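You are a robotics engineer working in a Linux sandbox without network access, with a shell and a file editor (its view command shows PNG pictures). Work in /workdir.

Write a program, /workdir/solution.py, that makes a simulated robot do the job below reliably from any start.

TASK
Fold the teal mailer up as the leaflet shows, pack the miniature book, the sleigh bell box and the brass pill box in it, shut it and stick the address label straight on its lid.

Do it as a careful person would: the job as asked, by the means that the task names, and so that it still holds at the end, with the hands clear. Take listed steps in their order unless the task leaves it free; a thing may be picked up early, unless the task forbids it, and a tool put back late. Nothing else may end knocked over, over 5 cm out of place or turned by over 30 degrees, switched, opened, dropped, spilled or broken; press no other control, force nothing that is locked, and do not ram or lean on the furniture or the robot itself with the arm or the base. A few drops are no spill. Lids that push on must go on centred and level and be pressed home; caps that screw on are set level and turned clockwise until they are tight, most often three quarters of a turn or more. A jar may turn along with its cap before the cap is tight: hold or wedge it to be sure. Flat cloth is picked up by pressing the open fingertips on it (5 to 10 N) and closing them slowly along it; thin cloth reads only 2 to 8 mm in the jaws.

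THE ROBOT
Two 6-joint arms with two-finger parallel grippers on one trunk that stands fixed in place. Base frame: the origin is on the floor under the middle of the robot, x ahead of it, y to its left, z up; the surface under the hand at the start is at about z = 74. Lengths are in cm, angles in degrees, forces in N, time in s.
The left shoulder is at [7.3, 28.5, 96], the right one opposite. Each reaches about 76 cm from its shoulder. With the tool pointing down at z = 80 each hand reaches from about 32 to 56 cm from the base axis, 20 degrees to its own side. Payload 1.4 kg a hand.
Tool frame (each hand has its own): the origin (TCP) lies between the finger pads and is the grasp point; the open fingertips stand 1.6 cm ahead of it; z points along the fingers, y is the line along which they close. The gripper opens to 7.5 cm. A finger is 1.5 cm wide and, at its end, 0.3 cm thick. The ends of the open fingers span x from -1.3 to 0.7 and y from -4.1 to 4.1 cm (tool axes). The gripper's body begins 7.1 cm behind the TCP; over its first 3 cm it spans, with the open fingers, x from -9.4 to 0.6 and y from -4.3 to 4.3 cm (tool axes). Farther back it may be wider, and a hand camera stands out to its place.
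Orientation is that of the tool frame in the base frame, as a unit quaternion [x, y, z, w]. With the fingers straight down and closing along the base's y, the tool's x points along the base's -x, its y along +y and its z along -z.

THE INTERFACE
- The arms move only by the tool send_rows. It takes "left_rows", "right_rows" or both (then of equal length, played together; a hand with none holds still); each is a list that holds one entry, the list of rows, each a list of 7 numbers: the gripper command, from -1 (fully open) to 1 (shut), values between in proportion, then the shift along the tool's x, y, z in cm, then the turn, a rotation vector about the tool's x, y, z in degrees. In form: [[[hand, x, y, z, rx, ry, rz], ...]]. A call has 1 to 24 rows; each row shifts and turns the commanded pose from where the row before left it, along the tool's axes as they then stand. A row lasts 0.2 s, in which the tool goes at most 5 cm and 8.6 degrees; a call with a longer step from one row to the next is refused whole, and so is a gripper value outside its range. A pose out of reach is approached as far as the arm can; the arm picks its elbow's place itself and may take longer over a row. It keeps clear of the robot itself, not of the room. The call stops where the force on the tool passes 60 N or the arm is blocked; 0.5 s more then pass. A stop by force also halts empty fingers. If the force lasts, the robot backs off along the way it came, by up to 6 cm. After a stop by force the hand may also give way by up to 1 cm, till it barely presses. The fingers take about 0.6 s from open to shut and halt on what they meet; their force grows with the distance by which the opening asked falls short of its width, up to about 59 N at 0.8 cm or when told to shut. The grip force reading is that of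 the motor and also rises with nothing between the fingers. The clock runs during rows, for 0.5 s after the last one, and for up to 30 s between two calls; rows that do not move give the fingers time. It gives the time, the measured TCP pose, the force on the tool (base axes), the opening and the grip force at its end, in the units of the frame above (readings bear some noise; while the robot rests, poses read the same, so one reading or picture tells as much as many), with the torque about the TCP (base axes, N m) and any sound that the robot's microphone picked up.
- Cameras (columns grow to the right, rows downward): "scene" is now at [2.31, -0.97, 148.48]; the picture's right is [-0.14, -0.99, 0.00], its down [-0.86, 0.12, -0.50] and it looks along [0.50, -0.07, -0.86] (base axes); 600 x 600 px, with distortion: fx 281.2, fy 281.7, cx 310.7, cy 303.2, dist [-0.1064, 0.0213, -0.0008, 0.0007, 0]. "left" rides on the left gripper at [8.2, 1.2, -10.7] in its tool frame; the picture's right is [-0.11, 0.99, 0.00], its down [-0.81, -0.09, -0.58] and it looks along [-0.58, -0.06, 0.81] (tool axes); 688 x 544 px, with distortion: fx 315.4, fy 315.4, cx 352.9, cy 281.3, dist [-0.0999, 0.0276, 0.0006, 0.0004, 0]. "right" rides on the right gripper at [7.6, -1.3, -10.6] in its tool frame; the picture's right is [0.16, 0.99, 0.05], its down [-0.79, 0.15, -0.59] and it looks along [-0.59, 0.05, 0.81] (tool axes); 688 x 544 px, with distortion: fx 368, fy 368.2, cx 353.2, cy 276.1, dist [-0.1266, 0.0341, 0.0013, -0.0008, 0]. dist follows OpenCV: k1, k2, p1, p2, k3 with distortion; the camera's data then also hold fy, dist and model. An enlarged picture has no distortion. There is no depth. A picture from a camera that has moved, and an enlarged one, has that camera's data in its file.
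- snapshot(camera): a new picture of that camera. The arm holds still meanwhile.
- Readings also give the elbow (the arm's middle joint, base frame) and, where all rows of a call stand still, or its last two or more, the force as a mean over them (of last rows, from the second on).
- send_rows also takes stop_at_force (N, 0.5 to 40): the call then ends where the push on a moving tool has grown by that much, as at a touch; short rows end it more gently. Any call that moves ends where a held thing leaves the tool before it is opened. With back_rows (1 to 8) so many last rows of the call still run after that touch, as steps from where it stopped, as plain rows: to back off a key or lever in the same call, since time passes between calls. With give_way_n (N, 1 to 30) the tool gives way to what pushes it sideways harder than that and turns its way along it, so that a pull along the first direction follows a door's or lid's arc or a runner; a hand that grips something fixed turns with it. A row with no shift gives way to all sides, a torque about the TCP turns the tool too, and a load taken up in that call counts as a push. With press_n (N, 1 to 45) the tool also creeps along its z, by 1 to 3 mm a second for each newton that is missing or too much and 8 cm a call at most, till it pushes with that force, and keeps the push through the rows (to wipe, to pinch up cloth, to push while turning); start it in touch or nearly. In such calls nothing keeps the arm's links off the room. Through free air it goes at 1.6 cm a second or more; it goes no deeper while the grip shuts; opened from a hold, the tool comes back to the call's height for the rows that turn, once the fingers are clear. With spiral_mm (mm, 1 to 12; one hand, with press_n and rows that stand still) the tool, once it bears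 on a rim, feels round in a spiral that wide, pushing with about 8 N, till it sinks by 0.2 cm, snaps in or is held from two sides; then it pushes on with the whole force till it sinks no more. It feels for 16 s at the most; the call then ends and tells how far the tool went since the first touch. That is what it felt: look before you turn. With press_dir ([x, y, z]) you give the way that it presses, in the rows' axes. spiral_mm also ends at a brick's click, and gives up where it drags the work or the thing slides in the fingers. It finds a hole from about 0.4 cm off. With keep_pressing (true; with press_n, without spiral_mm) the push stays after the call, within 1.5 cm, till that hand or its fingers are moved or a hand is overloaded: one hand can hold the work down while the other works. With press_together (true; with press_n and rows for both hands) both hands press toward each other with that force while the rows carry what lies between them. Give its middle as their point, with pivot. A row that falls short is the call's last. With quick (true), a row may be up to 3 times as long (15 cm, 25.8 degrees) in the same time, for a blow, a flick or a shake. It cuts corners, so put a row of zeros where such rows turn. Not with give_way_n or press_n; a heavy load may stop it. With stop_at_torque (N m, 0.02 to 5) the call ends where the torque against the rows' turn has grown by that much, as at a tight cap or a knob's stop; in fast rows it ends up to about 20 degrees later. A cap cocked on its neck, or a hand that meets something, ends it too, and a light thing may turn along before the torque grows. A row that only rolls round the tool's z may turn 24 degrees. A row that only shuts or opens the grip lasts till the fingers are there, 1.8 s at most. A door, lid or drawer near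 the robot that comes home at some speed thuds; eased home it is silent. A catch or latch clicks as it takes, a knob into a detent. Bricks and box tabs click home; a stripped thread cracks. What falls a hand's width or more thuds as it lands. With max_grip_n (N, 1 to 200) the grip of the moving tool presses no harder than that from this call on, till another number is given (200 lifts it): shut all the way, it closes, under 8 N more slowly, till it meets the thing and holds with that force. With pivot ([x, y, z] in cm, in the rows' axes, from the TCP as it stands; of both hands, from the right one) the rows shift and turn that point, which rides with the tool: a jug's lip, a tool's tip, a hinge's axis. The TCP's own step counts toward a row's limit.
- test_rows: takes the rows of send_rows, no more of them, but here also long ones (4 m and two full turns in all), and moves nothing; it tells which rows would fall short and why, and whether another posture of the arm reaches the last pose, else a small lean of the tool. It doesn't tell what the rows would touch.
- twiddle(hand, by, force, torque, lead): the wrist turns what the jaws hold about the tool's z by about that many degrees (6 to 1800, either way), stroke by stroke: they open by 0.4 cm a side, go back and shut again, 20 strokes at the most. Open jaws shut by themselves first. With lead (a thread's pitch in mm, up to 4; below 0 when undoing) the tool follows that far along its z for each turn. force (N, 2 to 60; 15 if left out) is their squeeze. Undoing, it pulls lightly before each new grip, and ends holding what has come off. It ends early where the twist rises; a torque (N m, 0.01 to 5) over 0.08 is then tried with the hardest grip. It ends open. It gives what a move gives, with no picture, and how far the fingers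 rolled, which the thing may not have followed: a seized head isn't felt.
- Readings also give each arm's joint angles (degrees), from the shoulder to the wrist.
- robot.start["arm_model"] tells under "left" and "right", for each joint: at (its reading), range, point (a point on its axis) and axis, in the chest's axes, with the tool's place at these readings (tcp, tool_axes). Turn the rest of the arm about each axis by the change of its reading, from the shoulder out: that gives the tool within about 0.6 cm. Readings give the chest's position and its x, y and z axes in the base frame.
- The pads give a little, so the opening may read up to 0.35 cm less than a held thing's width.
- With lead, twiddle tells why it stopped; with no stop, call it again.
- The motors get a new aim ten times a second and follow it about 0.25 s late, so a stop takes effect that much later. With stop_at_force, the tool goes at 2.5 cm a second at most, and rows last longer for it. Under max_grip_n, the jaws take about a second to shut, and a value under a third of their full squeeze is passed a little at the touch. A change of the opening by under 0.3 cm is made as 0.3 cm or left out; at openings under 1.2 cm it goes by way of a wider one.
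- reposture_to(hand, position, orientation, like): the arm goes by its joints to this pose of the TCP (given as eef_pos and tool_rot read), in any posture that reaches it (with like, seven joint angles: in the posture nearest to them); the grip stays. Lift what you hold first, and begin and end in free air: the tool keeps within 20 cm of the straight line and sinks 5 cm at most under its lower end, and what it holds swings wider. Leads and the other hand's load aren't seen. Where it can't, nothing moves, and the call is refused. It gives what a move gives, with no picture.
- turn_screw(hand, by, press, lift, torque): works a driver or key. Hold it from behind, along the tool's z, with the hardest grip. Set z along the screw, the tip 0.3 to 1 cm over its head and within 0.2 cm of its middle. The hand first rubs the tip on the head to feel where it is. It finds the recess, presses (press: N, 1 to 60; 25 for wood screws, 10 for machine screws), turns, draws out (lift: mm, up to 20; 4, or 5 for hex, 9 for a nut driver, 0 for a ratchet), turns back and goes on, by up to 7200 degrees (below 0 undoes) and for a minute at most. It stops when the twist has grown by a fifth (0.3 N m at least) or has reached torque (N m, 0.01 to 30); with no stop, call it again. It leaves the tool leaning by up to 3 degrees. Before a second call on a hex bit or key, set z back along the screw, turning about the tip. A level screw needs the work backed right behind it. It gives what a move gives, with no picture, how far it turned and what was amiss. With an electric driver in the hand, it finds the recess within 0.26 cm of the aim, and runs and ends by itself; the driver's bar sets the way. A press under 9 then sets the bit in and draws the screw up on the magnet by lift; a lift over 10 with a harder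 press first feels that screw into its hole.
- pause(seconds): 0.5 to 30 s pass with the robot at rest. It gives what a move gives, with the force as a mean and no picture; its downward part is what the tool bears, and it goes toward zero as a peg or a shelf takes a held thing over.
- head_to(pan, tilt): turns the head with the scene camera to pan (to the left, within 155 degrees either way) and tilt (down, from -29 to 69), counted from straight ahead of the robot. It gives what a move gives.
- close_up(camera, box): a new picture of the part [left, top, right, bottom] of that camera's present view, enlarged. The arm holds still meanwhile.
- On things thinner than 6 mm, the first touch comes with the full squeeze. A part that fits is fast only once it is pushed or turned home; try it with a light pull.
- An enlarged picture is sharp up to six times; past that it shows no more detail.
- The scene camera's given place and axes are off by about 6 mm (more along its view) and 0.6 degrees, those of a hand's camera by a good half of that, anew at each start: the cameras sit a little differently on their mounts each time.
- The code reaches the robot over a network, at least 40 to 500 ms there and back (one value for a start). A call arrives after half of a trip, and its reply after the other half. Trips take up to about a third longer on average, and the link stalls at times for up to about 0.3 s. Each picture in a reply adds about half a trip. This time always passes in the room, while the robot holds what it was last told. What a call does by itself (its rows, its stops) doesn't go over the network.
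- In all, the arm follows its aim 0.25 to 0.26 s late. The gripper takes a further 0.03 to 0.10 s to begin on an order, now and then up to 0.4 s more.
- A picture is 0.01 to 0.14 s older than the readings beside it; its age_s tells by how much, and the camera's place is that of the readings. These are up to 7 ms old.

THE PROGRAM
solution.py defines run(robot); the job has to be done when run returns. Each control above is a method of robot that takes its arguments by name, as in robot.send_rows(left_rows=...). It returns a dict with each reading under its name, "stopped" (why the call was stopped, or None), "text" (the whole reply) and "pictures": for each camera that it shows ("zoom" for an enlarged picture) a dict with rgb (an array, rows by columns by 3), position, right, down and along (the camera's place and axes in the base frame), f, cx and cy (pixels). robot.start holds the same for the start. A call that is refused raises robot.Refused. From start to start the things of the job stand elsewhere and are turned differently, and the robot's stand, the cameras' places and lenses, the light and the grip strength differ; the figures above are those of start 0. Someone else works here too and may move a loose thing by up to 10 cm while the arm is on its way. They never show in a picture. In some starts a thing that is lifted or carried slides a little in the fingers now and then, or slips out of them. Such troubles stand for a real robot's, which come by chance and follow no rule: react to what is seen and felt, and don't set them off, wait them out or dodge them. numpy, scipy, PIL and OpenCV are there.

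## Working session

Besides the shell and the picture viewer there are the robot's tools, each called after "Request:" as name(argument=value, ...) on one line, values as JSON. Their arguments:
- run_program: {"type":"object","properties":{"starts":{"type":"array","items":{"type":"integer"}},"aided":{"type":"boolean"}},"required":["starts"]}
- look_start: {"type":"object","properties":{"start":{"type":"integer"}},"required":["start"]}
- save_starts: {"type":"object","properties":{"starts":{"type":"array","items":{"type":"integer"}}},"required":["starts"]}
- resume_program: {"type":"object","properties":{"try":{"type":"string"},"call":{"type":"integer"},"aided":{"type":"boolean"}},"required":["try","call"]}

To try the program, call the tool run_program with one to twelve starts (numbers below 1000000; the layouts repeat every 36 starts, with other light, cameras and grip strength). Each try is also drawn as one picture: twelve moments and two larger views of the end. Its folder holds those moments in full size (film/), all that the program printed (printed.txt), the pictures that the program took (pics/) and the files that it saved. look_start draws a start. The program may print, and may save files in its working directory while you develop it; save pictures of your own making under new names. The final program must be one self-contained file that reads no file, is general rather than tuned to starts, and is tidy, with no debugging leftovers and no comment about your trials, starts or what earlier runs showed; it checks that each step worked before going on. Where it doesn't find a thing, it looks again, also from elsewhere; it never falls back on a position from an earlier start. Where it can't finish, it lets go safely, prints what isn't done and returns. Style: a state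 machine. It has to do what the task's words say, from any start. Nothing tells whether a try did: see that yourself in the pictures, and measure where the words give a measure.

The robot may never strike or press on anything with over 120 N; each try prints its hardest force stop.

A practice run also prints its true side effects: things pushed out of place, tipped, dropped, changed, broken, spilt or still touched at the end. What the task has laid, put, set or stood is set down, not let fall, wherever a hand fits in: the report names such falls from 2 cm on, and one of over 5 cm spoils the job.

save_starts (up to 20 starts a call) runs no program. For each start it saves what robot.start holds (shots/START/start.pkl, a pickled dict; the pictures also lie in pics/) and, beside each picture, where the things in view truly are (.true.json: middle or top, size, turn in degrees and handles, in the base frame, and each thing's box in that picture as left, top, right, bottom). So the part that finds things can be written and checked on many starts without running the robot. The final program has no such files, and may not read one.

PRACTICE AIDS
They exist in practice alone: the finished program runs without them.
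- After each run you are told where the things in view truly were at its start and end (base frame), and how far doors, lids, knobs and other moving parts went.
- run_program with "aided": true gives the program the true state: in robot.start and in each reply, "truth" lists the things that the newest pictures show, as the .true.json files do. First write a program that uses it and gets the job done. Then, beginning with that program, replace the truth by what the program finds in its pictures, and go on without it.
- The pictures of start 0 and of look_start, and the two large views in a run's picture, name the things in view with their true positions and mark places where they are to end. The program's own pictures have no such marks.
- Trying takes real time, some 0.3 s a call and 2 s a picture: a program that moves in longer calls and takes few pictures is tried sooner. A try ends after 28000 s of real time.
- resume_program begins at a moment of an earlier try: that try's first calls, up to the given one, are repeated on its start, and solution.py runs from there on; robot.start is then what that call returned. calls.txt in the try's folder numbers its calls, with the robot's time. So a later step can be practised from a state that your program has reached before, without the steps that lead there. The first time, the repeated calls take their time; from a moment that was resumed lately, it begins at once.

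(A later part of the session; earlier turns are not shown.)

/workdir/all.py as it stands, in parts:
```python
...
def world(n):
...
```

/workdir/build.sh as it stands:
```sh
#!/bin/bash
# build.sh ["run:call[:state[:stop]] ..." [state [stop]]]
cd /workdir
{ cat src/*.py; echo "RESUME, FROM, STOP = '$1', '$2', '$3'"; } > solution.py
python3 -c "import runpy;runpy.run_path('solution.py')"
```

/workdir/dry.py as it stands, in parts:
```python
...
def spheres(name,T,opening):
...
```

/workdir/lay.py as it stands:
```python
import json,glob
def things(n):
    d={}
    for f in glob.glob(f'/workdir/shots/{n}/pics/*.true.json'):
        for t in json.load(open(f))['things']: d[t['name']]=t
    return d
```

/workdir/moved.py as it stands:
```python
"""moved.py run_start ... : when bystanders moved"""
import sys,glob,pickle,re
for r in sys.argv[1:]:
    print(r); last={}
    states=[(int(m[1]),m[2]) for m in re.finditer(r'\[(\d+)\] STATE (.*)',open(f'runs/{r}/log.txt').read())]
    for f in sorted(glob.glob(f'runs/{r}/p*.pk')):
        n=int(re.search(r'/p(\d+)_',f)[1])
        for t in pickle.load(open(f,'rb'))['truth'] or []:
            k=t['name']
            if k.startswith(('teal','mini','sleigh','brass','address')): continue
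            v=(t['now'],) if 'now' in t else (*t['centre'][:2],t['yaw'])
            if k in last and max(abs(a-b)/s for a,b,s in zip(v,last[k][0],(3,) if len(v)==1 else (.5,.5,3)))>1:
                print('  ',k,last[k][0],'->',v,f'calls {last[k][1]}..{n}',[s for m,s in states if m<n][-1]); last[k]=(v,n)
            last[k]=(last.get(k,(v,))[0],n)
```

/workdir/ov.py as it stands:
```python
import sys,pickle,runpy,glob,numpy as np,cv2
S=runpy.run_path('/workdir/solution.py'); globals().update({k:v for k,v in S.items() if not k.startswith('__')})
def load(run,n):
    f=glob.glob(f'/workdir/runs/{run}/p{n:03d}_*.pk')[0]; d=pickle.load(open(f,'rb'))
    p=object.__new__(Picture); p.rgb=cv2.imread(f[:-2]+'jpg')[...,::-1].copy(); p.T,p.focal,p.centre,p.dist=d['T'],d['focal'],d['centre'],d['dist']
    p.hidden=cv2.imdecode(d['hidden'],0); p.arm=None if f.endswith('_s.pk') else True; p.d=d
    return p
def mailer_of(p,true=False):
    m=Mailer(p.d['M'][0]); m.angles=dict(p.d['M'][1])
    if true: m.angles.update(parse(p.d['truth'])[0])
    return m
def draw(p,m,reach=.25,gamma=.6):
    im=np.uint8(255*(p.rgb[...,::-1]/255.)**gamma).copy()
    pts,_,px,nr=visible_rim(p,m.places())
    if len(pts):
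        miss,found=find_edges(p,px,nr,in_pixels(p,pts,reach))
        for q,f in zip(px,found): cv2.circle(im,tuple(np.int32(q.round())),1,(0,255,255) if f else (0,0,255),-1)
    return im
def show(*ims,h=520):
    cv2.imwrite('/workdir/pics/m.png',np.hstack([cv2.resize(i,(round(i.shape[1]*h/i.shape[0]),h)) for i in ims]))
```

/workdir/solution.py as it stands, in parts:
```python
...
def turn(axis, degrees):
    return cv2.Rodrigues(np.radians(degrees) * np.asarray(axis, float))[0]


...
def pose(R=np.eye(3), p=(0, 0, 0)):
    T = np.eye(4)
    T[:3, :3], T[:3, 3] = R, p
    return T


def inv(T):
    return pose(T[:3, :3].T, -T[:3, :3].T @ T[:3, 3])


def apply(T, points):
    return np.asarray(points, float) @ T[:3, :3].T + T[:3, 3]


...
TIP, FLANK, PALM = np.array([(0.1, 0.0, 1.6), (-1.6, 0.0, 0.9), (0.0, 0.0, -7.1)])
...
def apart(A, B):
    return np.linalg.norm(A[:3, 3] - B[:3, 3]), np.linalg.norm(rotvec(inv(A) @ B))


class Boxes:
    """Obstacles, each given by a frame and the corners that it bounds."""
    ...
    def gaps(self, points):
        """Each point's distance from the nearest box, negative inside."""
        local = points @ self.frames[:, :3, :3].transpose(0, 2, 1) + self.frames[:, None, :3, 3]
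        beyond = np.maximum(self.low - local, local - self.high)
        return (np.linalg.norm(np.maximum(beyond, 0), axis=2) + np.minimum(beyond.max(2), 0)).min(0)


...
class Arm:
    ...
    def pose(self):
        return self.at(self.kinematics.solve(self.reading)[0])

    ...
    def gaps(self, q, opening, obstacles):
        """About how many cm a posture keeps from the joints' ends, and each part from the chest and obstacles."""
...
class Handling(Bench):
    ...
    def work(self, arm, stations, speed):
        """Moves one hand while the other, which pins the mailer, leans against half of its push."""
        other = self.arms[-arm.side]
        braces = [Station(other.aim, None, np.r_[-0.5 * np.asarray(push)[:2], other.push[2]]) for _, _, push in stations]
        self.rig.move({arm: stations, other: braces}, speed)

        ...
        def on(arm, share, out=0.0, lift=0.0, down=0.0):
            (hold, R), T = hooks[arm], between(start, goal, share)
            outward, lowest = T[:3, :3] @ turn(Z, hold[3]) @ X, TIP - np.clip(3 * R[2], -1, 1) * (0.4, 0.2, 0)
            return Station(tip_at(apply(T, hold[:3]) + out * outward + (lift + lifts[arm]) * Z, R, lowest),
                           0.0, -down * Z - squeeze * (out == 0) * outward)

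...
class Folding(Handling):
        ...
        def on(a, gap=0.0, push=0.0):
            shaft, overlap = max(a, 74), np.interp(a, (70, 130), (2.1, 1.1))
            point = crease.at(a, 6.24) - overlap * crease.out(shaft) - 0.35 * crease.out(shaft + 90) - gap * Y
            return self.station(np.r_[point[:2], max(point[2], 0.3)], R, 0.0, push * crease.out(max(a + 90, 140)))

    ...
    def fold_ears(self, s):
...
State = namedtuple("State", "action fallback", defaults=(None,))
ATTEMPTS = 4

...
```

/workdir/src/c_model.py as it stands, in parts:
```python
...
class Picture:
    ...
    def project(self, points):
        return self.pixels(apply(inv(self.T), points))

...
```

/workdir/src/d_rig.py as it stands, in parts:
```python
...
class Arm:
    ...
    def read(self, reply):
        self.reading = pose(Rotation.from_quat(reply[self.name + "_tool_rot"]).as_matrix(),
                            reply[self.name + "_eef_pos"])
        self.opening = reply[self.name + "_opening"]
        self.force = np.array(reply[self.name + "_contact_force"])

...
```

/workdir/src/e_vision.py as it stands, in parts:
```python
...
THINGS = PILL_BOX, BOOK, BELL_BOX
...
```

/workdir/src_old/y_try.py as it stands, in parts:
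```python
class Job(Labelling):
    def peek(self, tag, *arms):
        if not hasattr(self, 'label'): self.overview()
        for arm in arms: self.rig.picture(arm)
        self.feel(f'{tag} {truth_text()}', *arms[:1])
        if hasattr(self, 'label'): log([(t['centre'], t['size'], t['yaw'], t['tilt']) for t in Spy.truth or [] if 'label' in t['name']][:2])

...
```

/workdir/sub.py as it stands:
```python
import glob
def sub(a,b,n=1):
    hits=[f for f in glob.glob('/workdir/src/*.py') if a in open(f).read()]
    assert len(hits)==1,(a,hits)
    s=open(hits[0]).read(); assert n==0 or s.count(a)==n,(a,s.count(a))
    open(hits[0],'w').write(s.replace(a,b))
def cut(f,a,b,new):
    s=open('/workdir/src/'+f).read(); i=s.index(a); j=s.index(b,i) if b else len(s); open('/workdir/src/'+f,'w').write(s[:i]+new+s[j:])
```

```bash
cd /workdir && sed -i "s/t\['yaw'\])/t.get('yaw',0))/" moved.py && python3 moved.py 111_start34; sed -n '/^class Fake/,/^def setup/p' dry.py; sed -n '1,14p' grid.py; grep -A4 -E '^(9|30) ' all.txt | grep -v 'side over\|shut the'
```

```text
111_start34
class Fake:
    Refused=ValueError
    def __init__(s):
        s.start=st; s.T={n:pose(Rotation.from_quat(st[n+'_tool_rot']).as_matrix(),st[n+'_eef_pos']) for n in HANDS}; s.o={n:7.5 for n in HANDS}; s.t=0; s.quiet=False
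    def reply(s):
        r={'text':'','stopped':None,'pictures':{},'clock':s.t}
        for n in HANDS:
            arm=getattr(S.JOB.rig,n); T=arm.aim
            r.update({n+'_eef_pos':T[:3,3],n+'_tool_rot':Rotation.from_matrix(T[:3,:3]).as_quat(),n+'_opening':max(s.o[n],.25),n+'_contact_force':[0,0,0],n+'_gripper_force':0})
        return r
    def reposture_to(s,**k): return s.reply()
    def pause(s,seconds): s.t+=seconds; return s.reply()
    def send_rows(s,left_rows=None,right_rows=None,**k):
        rows={n:r[0] for n,r in (('left',left_rows),('right',right_rows)) if r}; worst={}; N=len(next(iter(rows.values())))
        for i in range(N):
            for n in rows:
                r=rows[n][i]; s.T[n]=s.T[n]@pose(turn(r[4:],1),r[1:4]); s.o[n]=(1-r[0])*3.75
            if (N-1-i)%2==0:
              real={n:AIMS[n][i-N] if n in rows else getattr(S.JOB.rig,n).aim for n in HANDS}
              for k,v in [*clear(real,s.o).items(),*[(k,(v[0],'cmd '+v[1])) for k,v in clear(s.T,s.o,False).items()]]: worst[k]=min(worst.get(k,v),v)
        s.t+=N*.2+.7
        fr=[f for f in traceback.extract_stack() if f.filename=='solution.py' and f.name not in('move','follow','swing')]
        bad=' '.join(f'{k}={v[0]:.1f}({v[1]})' for k,v in worst.items() if v[0]<{'joint':8,'card':.3,'table':1}.get(k,2.5))
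        if bad and not s.quiet: print('>'.join(f'{f.name}:{f.lineno}' for f in fr),bad)
        return s.reply()
def setup(x=40,y=0,yaw=-90,angles={}):
from dry import *
import dry
W=dict(front=82,back=78); E=dict(front=78,back=68,FE=92,BE=92); R1=dict(front=89,back=90,FE=90,BE=90,Or=90,Tr=93,Ir=86); B=dict(R1,Ol=90,Tl=93,Il=86)
def stow(j):
    for th,s in ((PILL_BOX,0),(BELL_BOX,-1),(BOOK,1)): j.rig.right.opening=j.rig.right.grip=5; j.stow(th,s,20); j.withdraw(1)
ST={'crease':(lambda j:j.crease_front(),dict(Wr=27)),'front':(lambda j:j.raise_front(),dict(front=22,Wr=27)),'wing':(lambda j:j.lift_wing(),{}),'back':(lambda j:j.raise_back(),dict(front=82,Wr=27)),
'earsR':(lambda j:j.fold_ears(1),W),'earsL':(lambda j:j.fold_ears(-1),dict(W,FEr=92,BEr=92)),'side1':(lambda j:j.first_side(),dict(E,front=82,back=81)),'side2':(lambda j:j.second_side(),R1),
'stow':(stow,B),'wingR':(lambda j:j.fold_wing(1),B),'wingL':(lambda j:j.fold_wing(-1),dict(B,Wr=95)),'tuck':(lambda j:j.fold_tuck(),dict(B,W=95)),'lower':(lambda j:j.lower_lid(),dict(B,W=95,tuck=51)),'close':(lambda j:j.close_lid(),dict(B,W=95,tuck=51,lid=35))}
_clear=dry.clear; worst={}
def clear2(*a):
    r=_clear(*a); f=[f for f in traceback.extract_stack() if f.filename=='solution.py' and f.name not in('move','follow','swing','work')]
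    for k,v in r.items():
        if f and v[0]<worst.get(k,(99,))[0]: worst[k]=(v[0],v[1],f[-1].lineno)
    return r
9 (40,13,-90) (40,13,-90) (40,13,-90) (40,13,-90) (40,3,-90) (40,11,-90) (40,5,-90) (40,5,-90)
   label on the lid: hh=0.1(body/cam:2017)
--
30 (44,13,-90) (44,13,-90) (44,13,-90) (43,15,-90) (43,3,-90) (43,10,-90) (43,5,-90) (43,5,-90)
   the left ears in: fix=-0.2(lcam/feeder:1457)
```

```bash
cd /workdir && cat > t1.py <<'EOF'
from all import *
import all as A
for n,xy in ((9,(40,12.9)),(30,(44,13))):
    j,r=world(n); j.mailer.T=pose(turn(Z,-90),(*xy,74)); j.mailer.angles.update(front=76,back=70 if n==9 else 47)
    B=Boxes([j.fixtures['carton']]); res={}
    def c(Ts,ops,real=True):
        if real:
            a,t=spheres('left',Ts['left'],ops['left']); d=B.gaps(a[:,:3])-a[:,3]
            f=[f for f in traceback.extract_stack() if f.filename=='solution.py' and f.name not in('move','follow','swing','work')][-1]
            k=(f.name,f.lineno); res[k]=min(res.get(k,(99,)),(round(d.min(),1),str(t[d.argmin()]),a[d.argmin(),:3].round().tolist()))
        return {}
    dry.clear=c; j.fold_ears(-1); print(n,j.fixtures['carton'][0][:2,3]); [print('  ',k,v) for k,v in res.items()]
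T=things(9); print({k:(v['centre'],v.get('size')) for k,v in T.items() if 'carton' in k})
EOF
python3 t1.py; ls runs/111_start9/p2[6-8]*; grep -n 'STATE' runs/111_start9/log.txt | sed -n '10,15p'
```

```text
runs/111_start9/p263_s.jpg
runs/111_start9/p263_s.pk
runs/111_start9/p265_s.jpg
runs/111_start9/p265_s.pk
runs/111_start9/p268_s.jpg
runs/111_start9/p268_s.pk
runs/111_start9/p270_r.jpg
runs/111_start9/p270_r.pk
runs/111_start9/p288_s.jpg
runs/111_start9/p288_s.pk
129:[229] STATE make room for the right ears 
135:[241] STATE fold the right ears in 
143:[264] STATE make room for the left ears 
146:[266] STATE fold the left ears in 
154:[289] STATE make room for the right side 
157:[291] STATE bend the right side up Traceback (most recent call last):
  File "/workdir/t1.py", line 5, in <module>
    B=Boxes([j.fixtures['carton']]); res={}
             ~~~~~~~~~~^^^^^^^^^^
KeyError: 'carton'
```

```bash
cd /workdir && sed -i "s|    B=Boxes(\[j.fix|    d=pickle.load(open(f'runs/111_start{n}/ck{266 if n==9 else 294}.pkl','rb'))[1]; j.fixtures={k:(pose(p=(74-d['table'])*Z)@T,c) for k,(T,c) in d['fixtures'].items()}\n    B=Boxes([j.fix|" t1.py && python3 t1.py; python3 - <<'EOF'
import pickle
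for f in ('p008_s','p265_s','p288_s'):
    print([(t['name'][8:],t['centre'],t.get('size'),t.get('now')) for t in pickle.load(open(f'/workdir/runs/111_start9/{f}.pk','rb'))['truth'] if 'carton' in t['name']][-5:])
EOF
```

```text
9 [56.07 48.81]
   ('pin', 1137) (np.float64(22.3), 'fing', [29.0, 43.0, 101.0])
   ('pin', 1142) (np.float64(22.3), 'fing', [29.0, 43.0, 101.0])
   ('pin', 1143) (np.float64(22.3), 'fing', [29.0, 43.0, 101.0])
   ('pin', 1146) (np.float64(22.3), 'fing', [29.0, 43.0, 101.0])
   ('push_ear', 1455) (np.float64(1.5), 'body', [57.0, 38.0, 83.0])
   ('push_ear', 1456) (np.float64(0.4), 'j5', [58.0, 38.0, 89.0])
   ('push_ear', 1457) (np.float64(1.1), 'j5', [56.0, 38.0, 89.0])
   ('push_ear', 1459) (np.float64(4.0), 'body', [47.0, 40.0, 87.0])
   ('rest', 960) (np.float64(5.7), 'body', [46.0, 43.0, 93.0])
   ('withdraw', 1155) (np.float64(22.6), 'fing', [29.0, 47.0, 102.0])
30 [65.82 48.05]
   ('pin', 1137) (np.float64(30.7), 'fing', [34.0, 42.0, 108.0])
   ('pin', 1142) (np.float64(30.7), 'fing', [34.0, 42.0, 108.0])
   ('pin', 1143) (np.float64(30.7), 'fing', [34.0, 42.0, 108.0])
   ('pin', 1146) (np.float64(30.7), 'fing', [34.0, 42.0, 108.0])
   ('push_ear', 1455) (np.float64(1.2), 'body', [60.0, 38.0, 83.0])
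   ('push_ear', 1456) (np.float64(-0.1), 'j5', [62.0, 39.0, 89.0])
   ('push_ear', 1457) (np.float64(0.8), 'j5', [60.0, 38.0, 89.0])
   ('push_ear', 1459) (np.float64(3.8), 'body', [52.0, 40.0, 88.0])
   ('rest', 960) (np.float64(8.0), 'carr', [51.0, 40.0, 93.0])
   ('withdraw', 1155) (np.float64(31.4), 'fing', [34.0, 45.0, 109.0])
{}
[('carton right flap', [48.4, 52.2, 83.4], None, 5.0), ('carton back flap', [53.7, 42.9, 83.8], None, 4.0), ('carton front flap', [58.8, 54.8, 83.8], None, 6.0), ('carton', [56.2, 48.8, 77.1], [16.8, 12.8, 6.2], None)]
[('carton right flap', [48.4, 52.2, 83.4], None, 5.0), ('carton back flap', [53.7, 42.9, 83.8], None, 4.0), ('carton front flap', [58.8, 54.8, 83.8], None, 6.0), ('carton', [56.2, 48.8, 77.1], [16.8, 12.8, 6.2], None)]
[('carton right flap', [48.4, 52.3, 83.4], None, 5.1), ('carton back flap', [53.1, 41.9, 83.5], None, 27.8), ('carton front flap', [58.8, 54.9, 83.8], None, 6.1), ('carton', [56.2, 48.9, 77.2], [16.8, 12.8, 6.2], None)]
```

```bash
cd /workdir && cat > e.py <<'EOF'
from sub import sub,cut
sub('''        self.work(arm, [on(angle, force=1.5) for angle in np.linspace(start + 12, over, 8)], 4)
''','''        for angle in np.linspace(start + 12, over, 8):
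            self.work(arm, [on(angle, force=1.5)], 4)
            self.peek(f'ear {angle:.0f} {apply(inv(self.mailer.T) @ arm.aim, TIP).round(1)} {apart(arm.aim, on(angle).pose)[1]:.0f}', arm)
''')
EOF
python3 e.py && ./build.sh "111_start30:228::room_for_the_left_ears" && sed -i 's/^ATTEMPTS = 4/ATTEMPTS = 1/' solution.py
```

```text
(no output)
```

Request:
resume_program(try="111_start30", call=228, aided=true)

```text
start 30: the program ran to its end; ended at 494 s after 54 calls; force stops 0; side effects: none; picture: runs/112_start30/film.png
truly, at the start (base frame, cm): teal mailer middle [46.1, 16.1, 74.9], turned -76.0 degrees; miniature book middle [51.2, -30.6, 76.2], turned -57.0 degrees; teal mailer inside top [46.4, 16.2, 75.1], turned -76.0 degrees; sleigh bell box middle [42.7, -18.9, 76.4], turned -75.0 degrees; brass pill box middle [46.9, -25.6, 76.2], turned 125.0 degrees; address label middle [32.1, 45.2, 82.3], turned -84.0 degrees; label feeder middle [35.8, 45.5, 78.5], turned -84.0 degrees; teal mailer right front ear middle [40.4, 2.1, 74.9], turned to -0.0 degrees (shut 90.0, open 0.0); order tray middle [46.4, -25.3, 75.4], turned 30.0 degrees; teal mailer left inner wall middle [41.2, 35.4, 74.9], turned to 0.0 degrees (shut 90.0, open 0.0); teal mailer right inner wall middle [50.9, -3.3, 74.9], turned to 0.0 degrees (shut 90.0, open 0.0); teal mailer left wall top middle [42.0, 32.0, 74.9], turned to 0.0 degrees (shut 90.0, open 0.0); teal mailer right wall top middle [50.1, 0.1, 74.9], turned to 0.0 degrees (shut 90.0, open 0.0); teal mailer left front ear middle [34.5, 25.6, 74.9], turned to -0.0 degrees (shut 90.0, open 0.0); teal mailer right outer wall middle [49.2, 3.5, 74.9], turned to -0.0 degrees (shut 90.0, open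 0.0); teal mailer left outer wall middle [42.9, 28.7, 74.9], turned to -0.0 degrees (shut 90.0, open 0.0)
truly, at the end (base frame, cm): teal mailer middle [44.7, 13.1, 74.9], turned -90.0 degrees; miniature book middle [51.2, -30.6, 76.2], turned -57.0 degrees; teal mailer inside top [45.1, 13.1, 75.1], turned -90.0 degrees; sleigh bell box middle [42.7, -18.9, 76.4], turned -75.0 degrees; brass pill box middle [46.9, -25.6, 76.2], turned 125.0 degrees; address label middle [32.1, 45.2, 82.3], turned -84.0 degrees; label feeder middle [35.8, 45.5, 78.5], turned -84.0 degrees; teal mailer left front ear middle [38.1, 25.3, 77.8], turned to -1.2 degrees (shut 90.0, open 0.0); teal mailer left inner wall middle [44.8, 33.0, 75.0], turned to -0.0 degrees (shut 90.0, open 0.0); mailing carton front flap middle [59.1, 50.0, 84.5], turned to 6.0 degrees (shut -90.0, open 60.0); teal mailer left wall top middle [44.8, 29.6, 75.0], turned to -0.0 degrees (shut 90.0, open 0.0); teal mailer left outer wall middle [44.8, 26.1, 74.9], turned to 0.1 degrees (shut 90.0, open 0.0); order tray middle [46.4, -25.3, 75.4], turned 30.0 degrees; teal mailer left lid wing middle [54.4, 24.1, 86.5], turned to 0.2 degrees (shut 90.0, open 0.0); teal mailer left back ear middle [51.6, 25.2, 77.8], turned to 0.1 degrees (shut 90.0, open 0.0); mailing carton right flap middle [63.6, 40.3, 84.1], turned to 5.0 degrees (shut -90.0, open 60.0)
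truly, parts that move: teal mailer right front ear turns from 90 (shut) to 0 (open) degrees: -0 at the start, -8.1 to 146.5 on the way, 85.6 at the end; teal mailer left inner wall turns from 90 (shut) to 0 (open) degrees: 0 at the start, 0 to 1.5 on the way, -0 at the end; teal mailer right inner wall turns from 90 (shut) to 0 (open) degrees: 0 at the start, 0 to 2.1 on the way, 1.1 at the end; teal mailer left wall top turns from 90 (shut) to 0 (open) degrees: 0 at the start, 0 to 1.5 on the way, -0 at the end; teal mailer right wall top turns from 90 (shut) to 0 (open) degrees: 0 at the start, 0 to 2.4 on the way, 1 at the end; teal mailer left front ear turns from 90 (shut) to 0 (open) degrees: -0 at the start, -8.1 to 0.6 on the way, -1.2 at the end; teal mailer right outer wall turns from 90 (shut) to 0 (open) degrees: -0 at the start, -0 to 2.1 on the way, 0.1 at the end; teal mailer left outer wall turns from 90 (shut) to 0 (open) degrees: -0 at the start, -1.3 to 3 on the way, 0.1 at the end
Not done: fold the right ears in
```

```bash
cd /workdir && ./lx 112_start30 228 400 150 | grep -v 'pin before'
```

```text
[228] STATE fold the right ears in 
[232] sight left 408 392 [0.05 0.08 -0.02] [0.01 0.01 0. ]
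[236] pinned | [-2.6 -1.9 -0.7] [-0.2 0.4 -26.5] 4.99
[240] ear 10 [13.8 -5.9 1.3] 0 front=81 back=72 FEr=15 @44.7,13.1,-90 | [14. -5.6 1.4] [-2. 1.5 -0.6] 0.0
[242] ear 30 [13.5 -4.5 1.5] 0 front=82 back=72 FEr=31 @44.7,13.1,-90 | [13.4 -4.2 1.7] [-0.5 0.5 0.5] 0.0
[244] ear 51 [12.7 -3.2 1.7] 0 front=82 back=72 FEr=48 @44.7,13.1,-90 | [12.6 -2.9 1.9] [-1.3 0.8 0. ] 0.0
[246] ear 71 [11.5 -2.3 1.9] 0 front=82 back=72 FEr=62 @44.7,13.1,-90 | [11.7 -2. 2. ] [-1.7 0.6 -0.4] 0.0
[248] ear 91 [10. -1.8 2. ] 0 front=82 back=72 @44.7,13.1,-90 | [9.8 -1.8 2.1] [-1.5 0.3 0. ] 0.0
[250] ear 111 [8.5 -1.9 1.9] 0 front=81 back=72 @44.7,13.1,-90 | [8.3 -2.2 2.1] [-2.2 0.1 -0.2] 0.0
[252] ear 132 [7.1 -2.5 1.8] 0 front=78 back=72 FEr=121 @44.7,13.1,-90 | [7.1 -2.6 1.9] [-2.1 -0.5 -0.7] 0.0
[254] ear 152 [6. -3.6 1.7] 0 front=75 back=72 FEr=146 @44.7,13.1,-90 | [6.1 -3.8 1.6] [-1.7 -0.8 -0.4] 0.0
[260] ear 13 [13.8 5.9 1.3] 0 front=75 back=72 Wr=4 @44.7,13.1,-90 | [14.4 5.4 1. ] [-1.9 -0.1 -0. ] 0.0
[262] ear 34 [13.4 4.4 1.8] 0 front=75 back=72 Wr=4 @44.7,13.1,-90 | [13. 3.8 1.7] [-0.5 -0.3 1. ] 0.0
[264] ear 55 [12.4 3.2 2.1] 0 front=75 back=72 Wr=4 @44.7,13.1,-90 | [12. 2.7 2.3] [-0.5 0.3 -0.1] 0.0
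[266] ear 77 [11.1 2.4 2.4] 0 front=75 back=72 Wr=4 @44.7,13.1,-90 | [10.6 2.3 2.8] [-0.9 0.4 -0.2] 0.0
[268] ear 98 [9.5 2.1 2.5] 0 front=75 back=72 Wr=4 @44.7,13.1,-90 | [9.2 2.1 2.8] [-1. 0.4 -0.2] 0.0
[270] ear 119 [7.9 2.4 2.4] 0 front=75 back=72 Wr=4 @44.7,13.1,-90 | [7.6 2.7 2.8] [-0.2 -0.1 0.2] 0.0
[272] ear 141 [6.5 3.2 2.1] 0 front=75 back=72 Wr=4 @44.7,13.1,-90 | [6.6 3.8 2.5] [-0.9 0.4 -0. ] 0.0
[274] ear 162 [5.6 4.4 1.8] 0 front=75 back=72 Wr=4 @44.7,13.1,-90 | [6. 5.1 1.9] [-1.6 0.9 -0.7] 0.0
[280] LOOK [44.6 12.8] -90.8 front=74 back=73 FEr=86 BEr=2 518/539 @44.7,13.1,-90
[282] END cpu 2.37
```

```bash
cd /workdir && ./ly 111_start9 412 500 150 | grep -v 'pin before\|sight\|tipshift'; sed -n '/^Thing/,/^def find_tray/p' src/e_vision.py | head -90
```

```text
[412] STATE pack the pill box 
[415] at pill box [29.96 -1.94]
[417] at book [27.2 -8.93]
[419] at sleigh bell box [34.52 1.16]
[422] pill box [38.25 -19.7 ] 180.0 2.88 [(38.2, -19.5, 75.6, -13.0, 0)]
[425] down (180, 28, 0) 2.8 -0.01 Tr=81 Ir=98 Wr=3 @40.5,10.5,-90 | [30.3 -1.7 0.7] [-0. 0.8 -3.4] 6.59
[427] shut 4.32 4.32
[432] over Tr=81 Ir=98 @40.5,10.5,-90 | [0. -2.2 8. ] [0. -0.4 1. ] 4.32
[434] set Tr=81 Ir=98 @40.5,10.5,-90 | [0.2 -1.4 0.4] [-0.4 0.3 -1.7] 4.32
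[439] at pill box [0.23 -2.18]
[440] STATE pack the sleigh bell box 
[453] TROUBLE ['pack:1750', 'spot:1667'] the sleigh bell box is not to be seen
[456] STATE pack the sleigh bell box 1
[459] at sleigh bell box [34.87 2.37]
[462] sleigh bell box [43.24 -25.13] -30.38 4.64 [(43.1, -25.0, 75.7, 149.0, 0)]
[465] down (0, 28, 0) 2.8 0.07 Tr=81 Ir=98 Wr=3 @40.5,10.5,-90 | [35.8 3.2 0.8] [0.4 1.1 -3.8] 6.21
[467] shut 4.38 4.37
[472] over @40.5,10.5,-90 | [-5.2 0.3 8.9] [0.6 -0.5 1.4] 4.37
[474] set Ir=98 @40.5,10.5,-90 | [-4.9 1.2 0.8] [0.9 0.2 -1. ] 4.37
[479] at sleigh bell box [-4.87 0.15]
[480] STATE pack the book 
[483] at book [27.15 -8.78]
[486] book [31.58 -17.05] -123.69 5.44 [(31.6, -16.7, 75.5, 146.0, 0)]
[489] down (180, 28, 0) 2.8 -0.11 Tr=81 Ir=98 Wr=3 @40.5,10.4,-90 | [26.9 -8.2 0.6] [0.6 -0.5 -0.6] 7.07
[491] shut 5.3 5.3
[496] over Tr=81 Ir=98 Wr=3 @40.5,10.4,-90 | [5.7 0.5 8.9] [0.4 -1.2 1.6] 5.3
[498] set Tr=81 Ir=98 Wr=3 @40.5,10.4,-90 | [5.2 1.4 1. ] [-1.2 0.6 -2.6] 5.3
Thing = namedtuple("Thing", "name colour long wide high")
PILL_BOX = Thing("pill box", Colour(0, 20, 0.55), 3.0, 3.0, 1.7)
BOOK = Thing("book", Colour(112, 38, 0.22), 6.8, 5.0, 1.6)
BELL_BOX = Thing("sleigh bell box", Colour(228, 24, 0.4), 7.5, 4.8, 2.0)
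THINGS = PILL_BOX, BOOK, BELL_BOX


def coloured(picture, colour):
    """The pixels that have a colour, once the cast of the picture's grey parts is taken out."""
    image = cv2.GaussianBlur(picture.rgb.astype(np.float32), (0, 0), 0.7) + 1
    grey = image[(image.min(2) > 0.65 * image.max(2)) & (image.min(2) > 45)]
    image *= np.median(grey.mean(1, keepdims=True) / grey, axis=0) if len(grey) else 1
    hue, saturation, value = cv2.cvtColor(image, cv2.COLOR_RGB2HSV).transpose(2, 0, 1)
    return np.uint8((np.abs((hue - colour.hue + 180) % 360 - 180) < colour.hue_range)
                    & (saturation > colour.saturation) & (saturation * value > 12))


def find_thing(picture, thing, frame, half, step):
    """The pose (x along its length) and width of a thing's top in a frame's plane, or None."""
    grid, mask, seen = plan_view(picture, coloured(picture, thing.colour), frame, half, step)
    mask = cv2.morphologyEx(mask * seen, cv2.MORPH_CLOSE, np.ones((round(0.25 / step) * 2 + 1,) * 2))
    mask = cv2.morphologyEx(mask, cv2.MORPH_OPEN, np.ones((round(0.5 / step) * 2 + 1,) * 2))
    best, least = None, 0.8
    for outline in cv2.findContours(mask, cv2.RETR_EXTERNAL, cv2.CHAIN_APPROX_SIMPLE)[0]:
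        middle, sides, yaw = cv2.minAreaRect(np.float32(outline[:, 0, ::-1] - len(grid) // 2) * step)
        misfit = np.abs(np.log((np.sort(sides) + step) / [thing.wide, thing.long])).sum()
        if misfit < least:
            best, least = (frame @ pose(turn(Z, yaw + 90 * (sides[1] > sides[0])), (*middle, 0)), min(sides) + step), misfit
    return best


def find_tray(picture, near):
```

```bash
cd /workdir && ls runs/111_start9/p4[45]*.jpg | tr '\n' ' '; python3 - <<'EOF'
import cv2,numpy as np
ims=[cv2.resize(cv2.imread(f'/workdir/runs/111_start9/p{n}_s.jpg')[180:360,300:480],None,fx=2.5,fy=2.5) for n in (419,443,459)]
cv2.imwrite('/workdir/pics/m.png',np.hstack(ims))
EOF
sed -n '/^def load/,/^def draw/p' ov.py
```

```text
runs/111_start9/p441_s.jpg runs/111_start9/p442_s.jpg runs/111_start9/p443_s.jpg runs/111_start9/p445_s.jpg runs/111_start9/p446_s.jpg runs/111_start9/p447_s.jpg runs/111_start9/p449_s.jpg runs/111_start9/p450_s.jpg runs/111_start9/p451_s.jpg runs/111_start9/p453_s.jpg runs/111_start9/p457_s.jpg runs/111_start9/p458_s.jpg runs/111_start9/p459_s.jpg def load(run,n):
    f=glob.glob(f'/workdir/runs/{run}/p{n:03d}_*.pk')[0]; d=pickle.load(open(f,'rb'))
    p=object.__new__(Picture); p.rgb=cv2.imread(f[:-2]+'jpg')[...,::-1].copy(); p.T,p.focal,p.centre,p.dist=d['T'],d['focal'],d['centre'],d['dist']
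    p.hidden=cv2.imdecode(d['hidden'],0); p.arm=None if f.endswith('_s.pk') else True; p.d=d
    return p
def mailer_of(p,true=False):
    m=Mailer(p.d['M'][0]); m.angles=dict(p.d['M'][1])
    if true: m.angles.update(parse(p.d['truth'])[0])
    return m
def draw(p,m,reach=.25,gamma=.6):
```

View /workdir/pics/m.png

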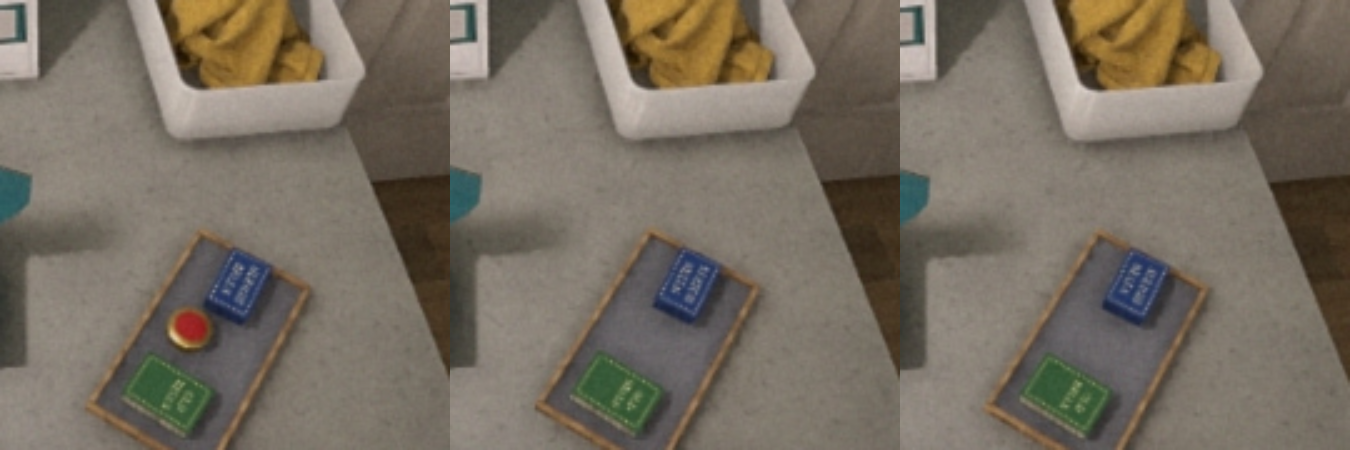

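```bash
cd /workdir && cat > t2.py <<'EOF'
from ov import *
import ov,inspect
src=open('src/e_vision.py').read(); src=src[src.index('def find_thing'):src.index('def find_tray')]
fs={}
for r in (0.25,0.6,1.0):
    g=dict(vars(ov)); exec(src.replace('round(0.25 / step)',f'round({r} / step)'),g); fs[r]=g['find_thing']
res={r:[] for r in fs}; n=0
for f in sorted(glob.glob('runs/*/p*.pk')):
    if int(f[5:8])<86: continue
    d=pickle.load(open(f,'rb'))
    if not d['truth'] or not np.any(d['dist']): continue
    T={t['name']:t for t in d['truth']}; p=None
    for th,k in zip(THINGS,('brass pill box','miniature book','sleigh bell box')):
        if k not in T or not d['M']: continue
        c=np.array(T[k]['centre']); c[2]=d['M'][0][2,3]+th.high+.5
        if np.linalg.norm(c-d['M'][0][:3,3])<12: continue
        head=f.endswith('_s.pk')
        if not head and np.linalg.norm(c-d['T'][:3,3])>24: continue
        p=p or load(f.split('/')[1],int(f.split('/')[2][1:4]))
        px=p.project(c[None])[0].astype(int)
        if not (30<px[0]<p.rgb.shape[1]-30 and 30<px[1]<p.rgb.shape[0]-30) or p.hidden[px[1],px[0]]: continue
        for r,fn in fs.items():
            o=fn(p,th,pose(p=(44,-30,c[2])),34,.25) if head else fn(p,th,pose(p=c),15,.08)
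            res[r].append((head,THINGS.index(th),np.linalg.norm(o[0][:2,3]-c[:2]) if o else 99,o[1] if o else 0))
for r,v in res.items():
    v=np.array(v,float)
    for h in (1,0): print(r,h,[(len(w:=v[(v[:,0]==h)&(v[:,1]==k)]),int((w[:,2]>3).sum()),*np.round([np.median(w[:,2]),*np.percentile(w[w[:,2]<3,3],(10,90))],1).tolist()) for k in range(3)])
EOF
python3 t2.py
```

```text
0.25 1 [(86, 1, 0.3, 2.8, 3.2), (112, 0, 0.4, 5.5, 5.8), (99, 5, 0.5, 4.4, 5.9)]
0.25 0 [(30, 0, 0.2, 2.8, 3.3), (13, 0, 0.4, 5.3, 5.5), (13, 0, 0.6, 4.6, 5.4)]
0.6 1 [(86, 1, 0.3, 2.8, 3.2), (112, 0, 0.4, 5.5, 5.8), (99, 1, 0.5, 4.5, 5.9)]
0.6 0 [(30, 0, 0.2, 2.9, 3.3), (13, 0, 0.4, 5.3, 5.5), (13, 0, 0.6, 4.6, 5.4)]
1.0 1 [(86, 1, 0.3, 2.8, 3.2), (112, 0, 0.4, 5.5, 5.8), (99, 1, 0.5, 4.5, 5.9)]
1.0 0 [(30, 0, 0.2, 2.9, 3.3), (13, 0, 0.4, 5.3, 5.5), (13, 0, 0.6, 4.6, 5.4)]
```

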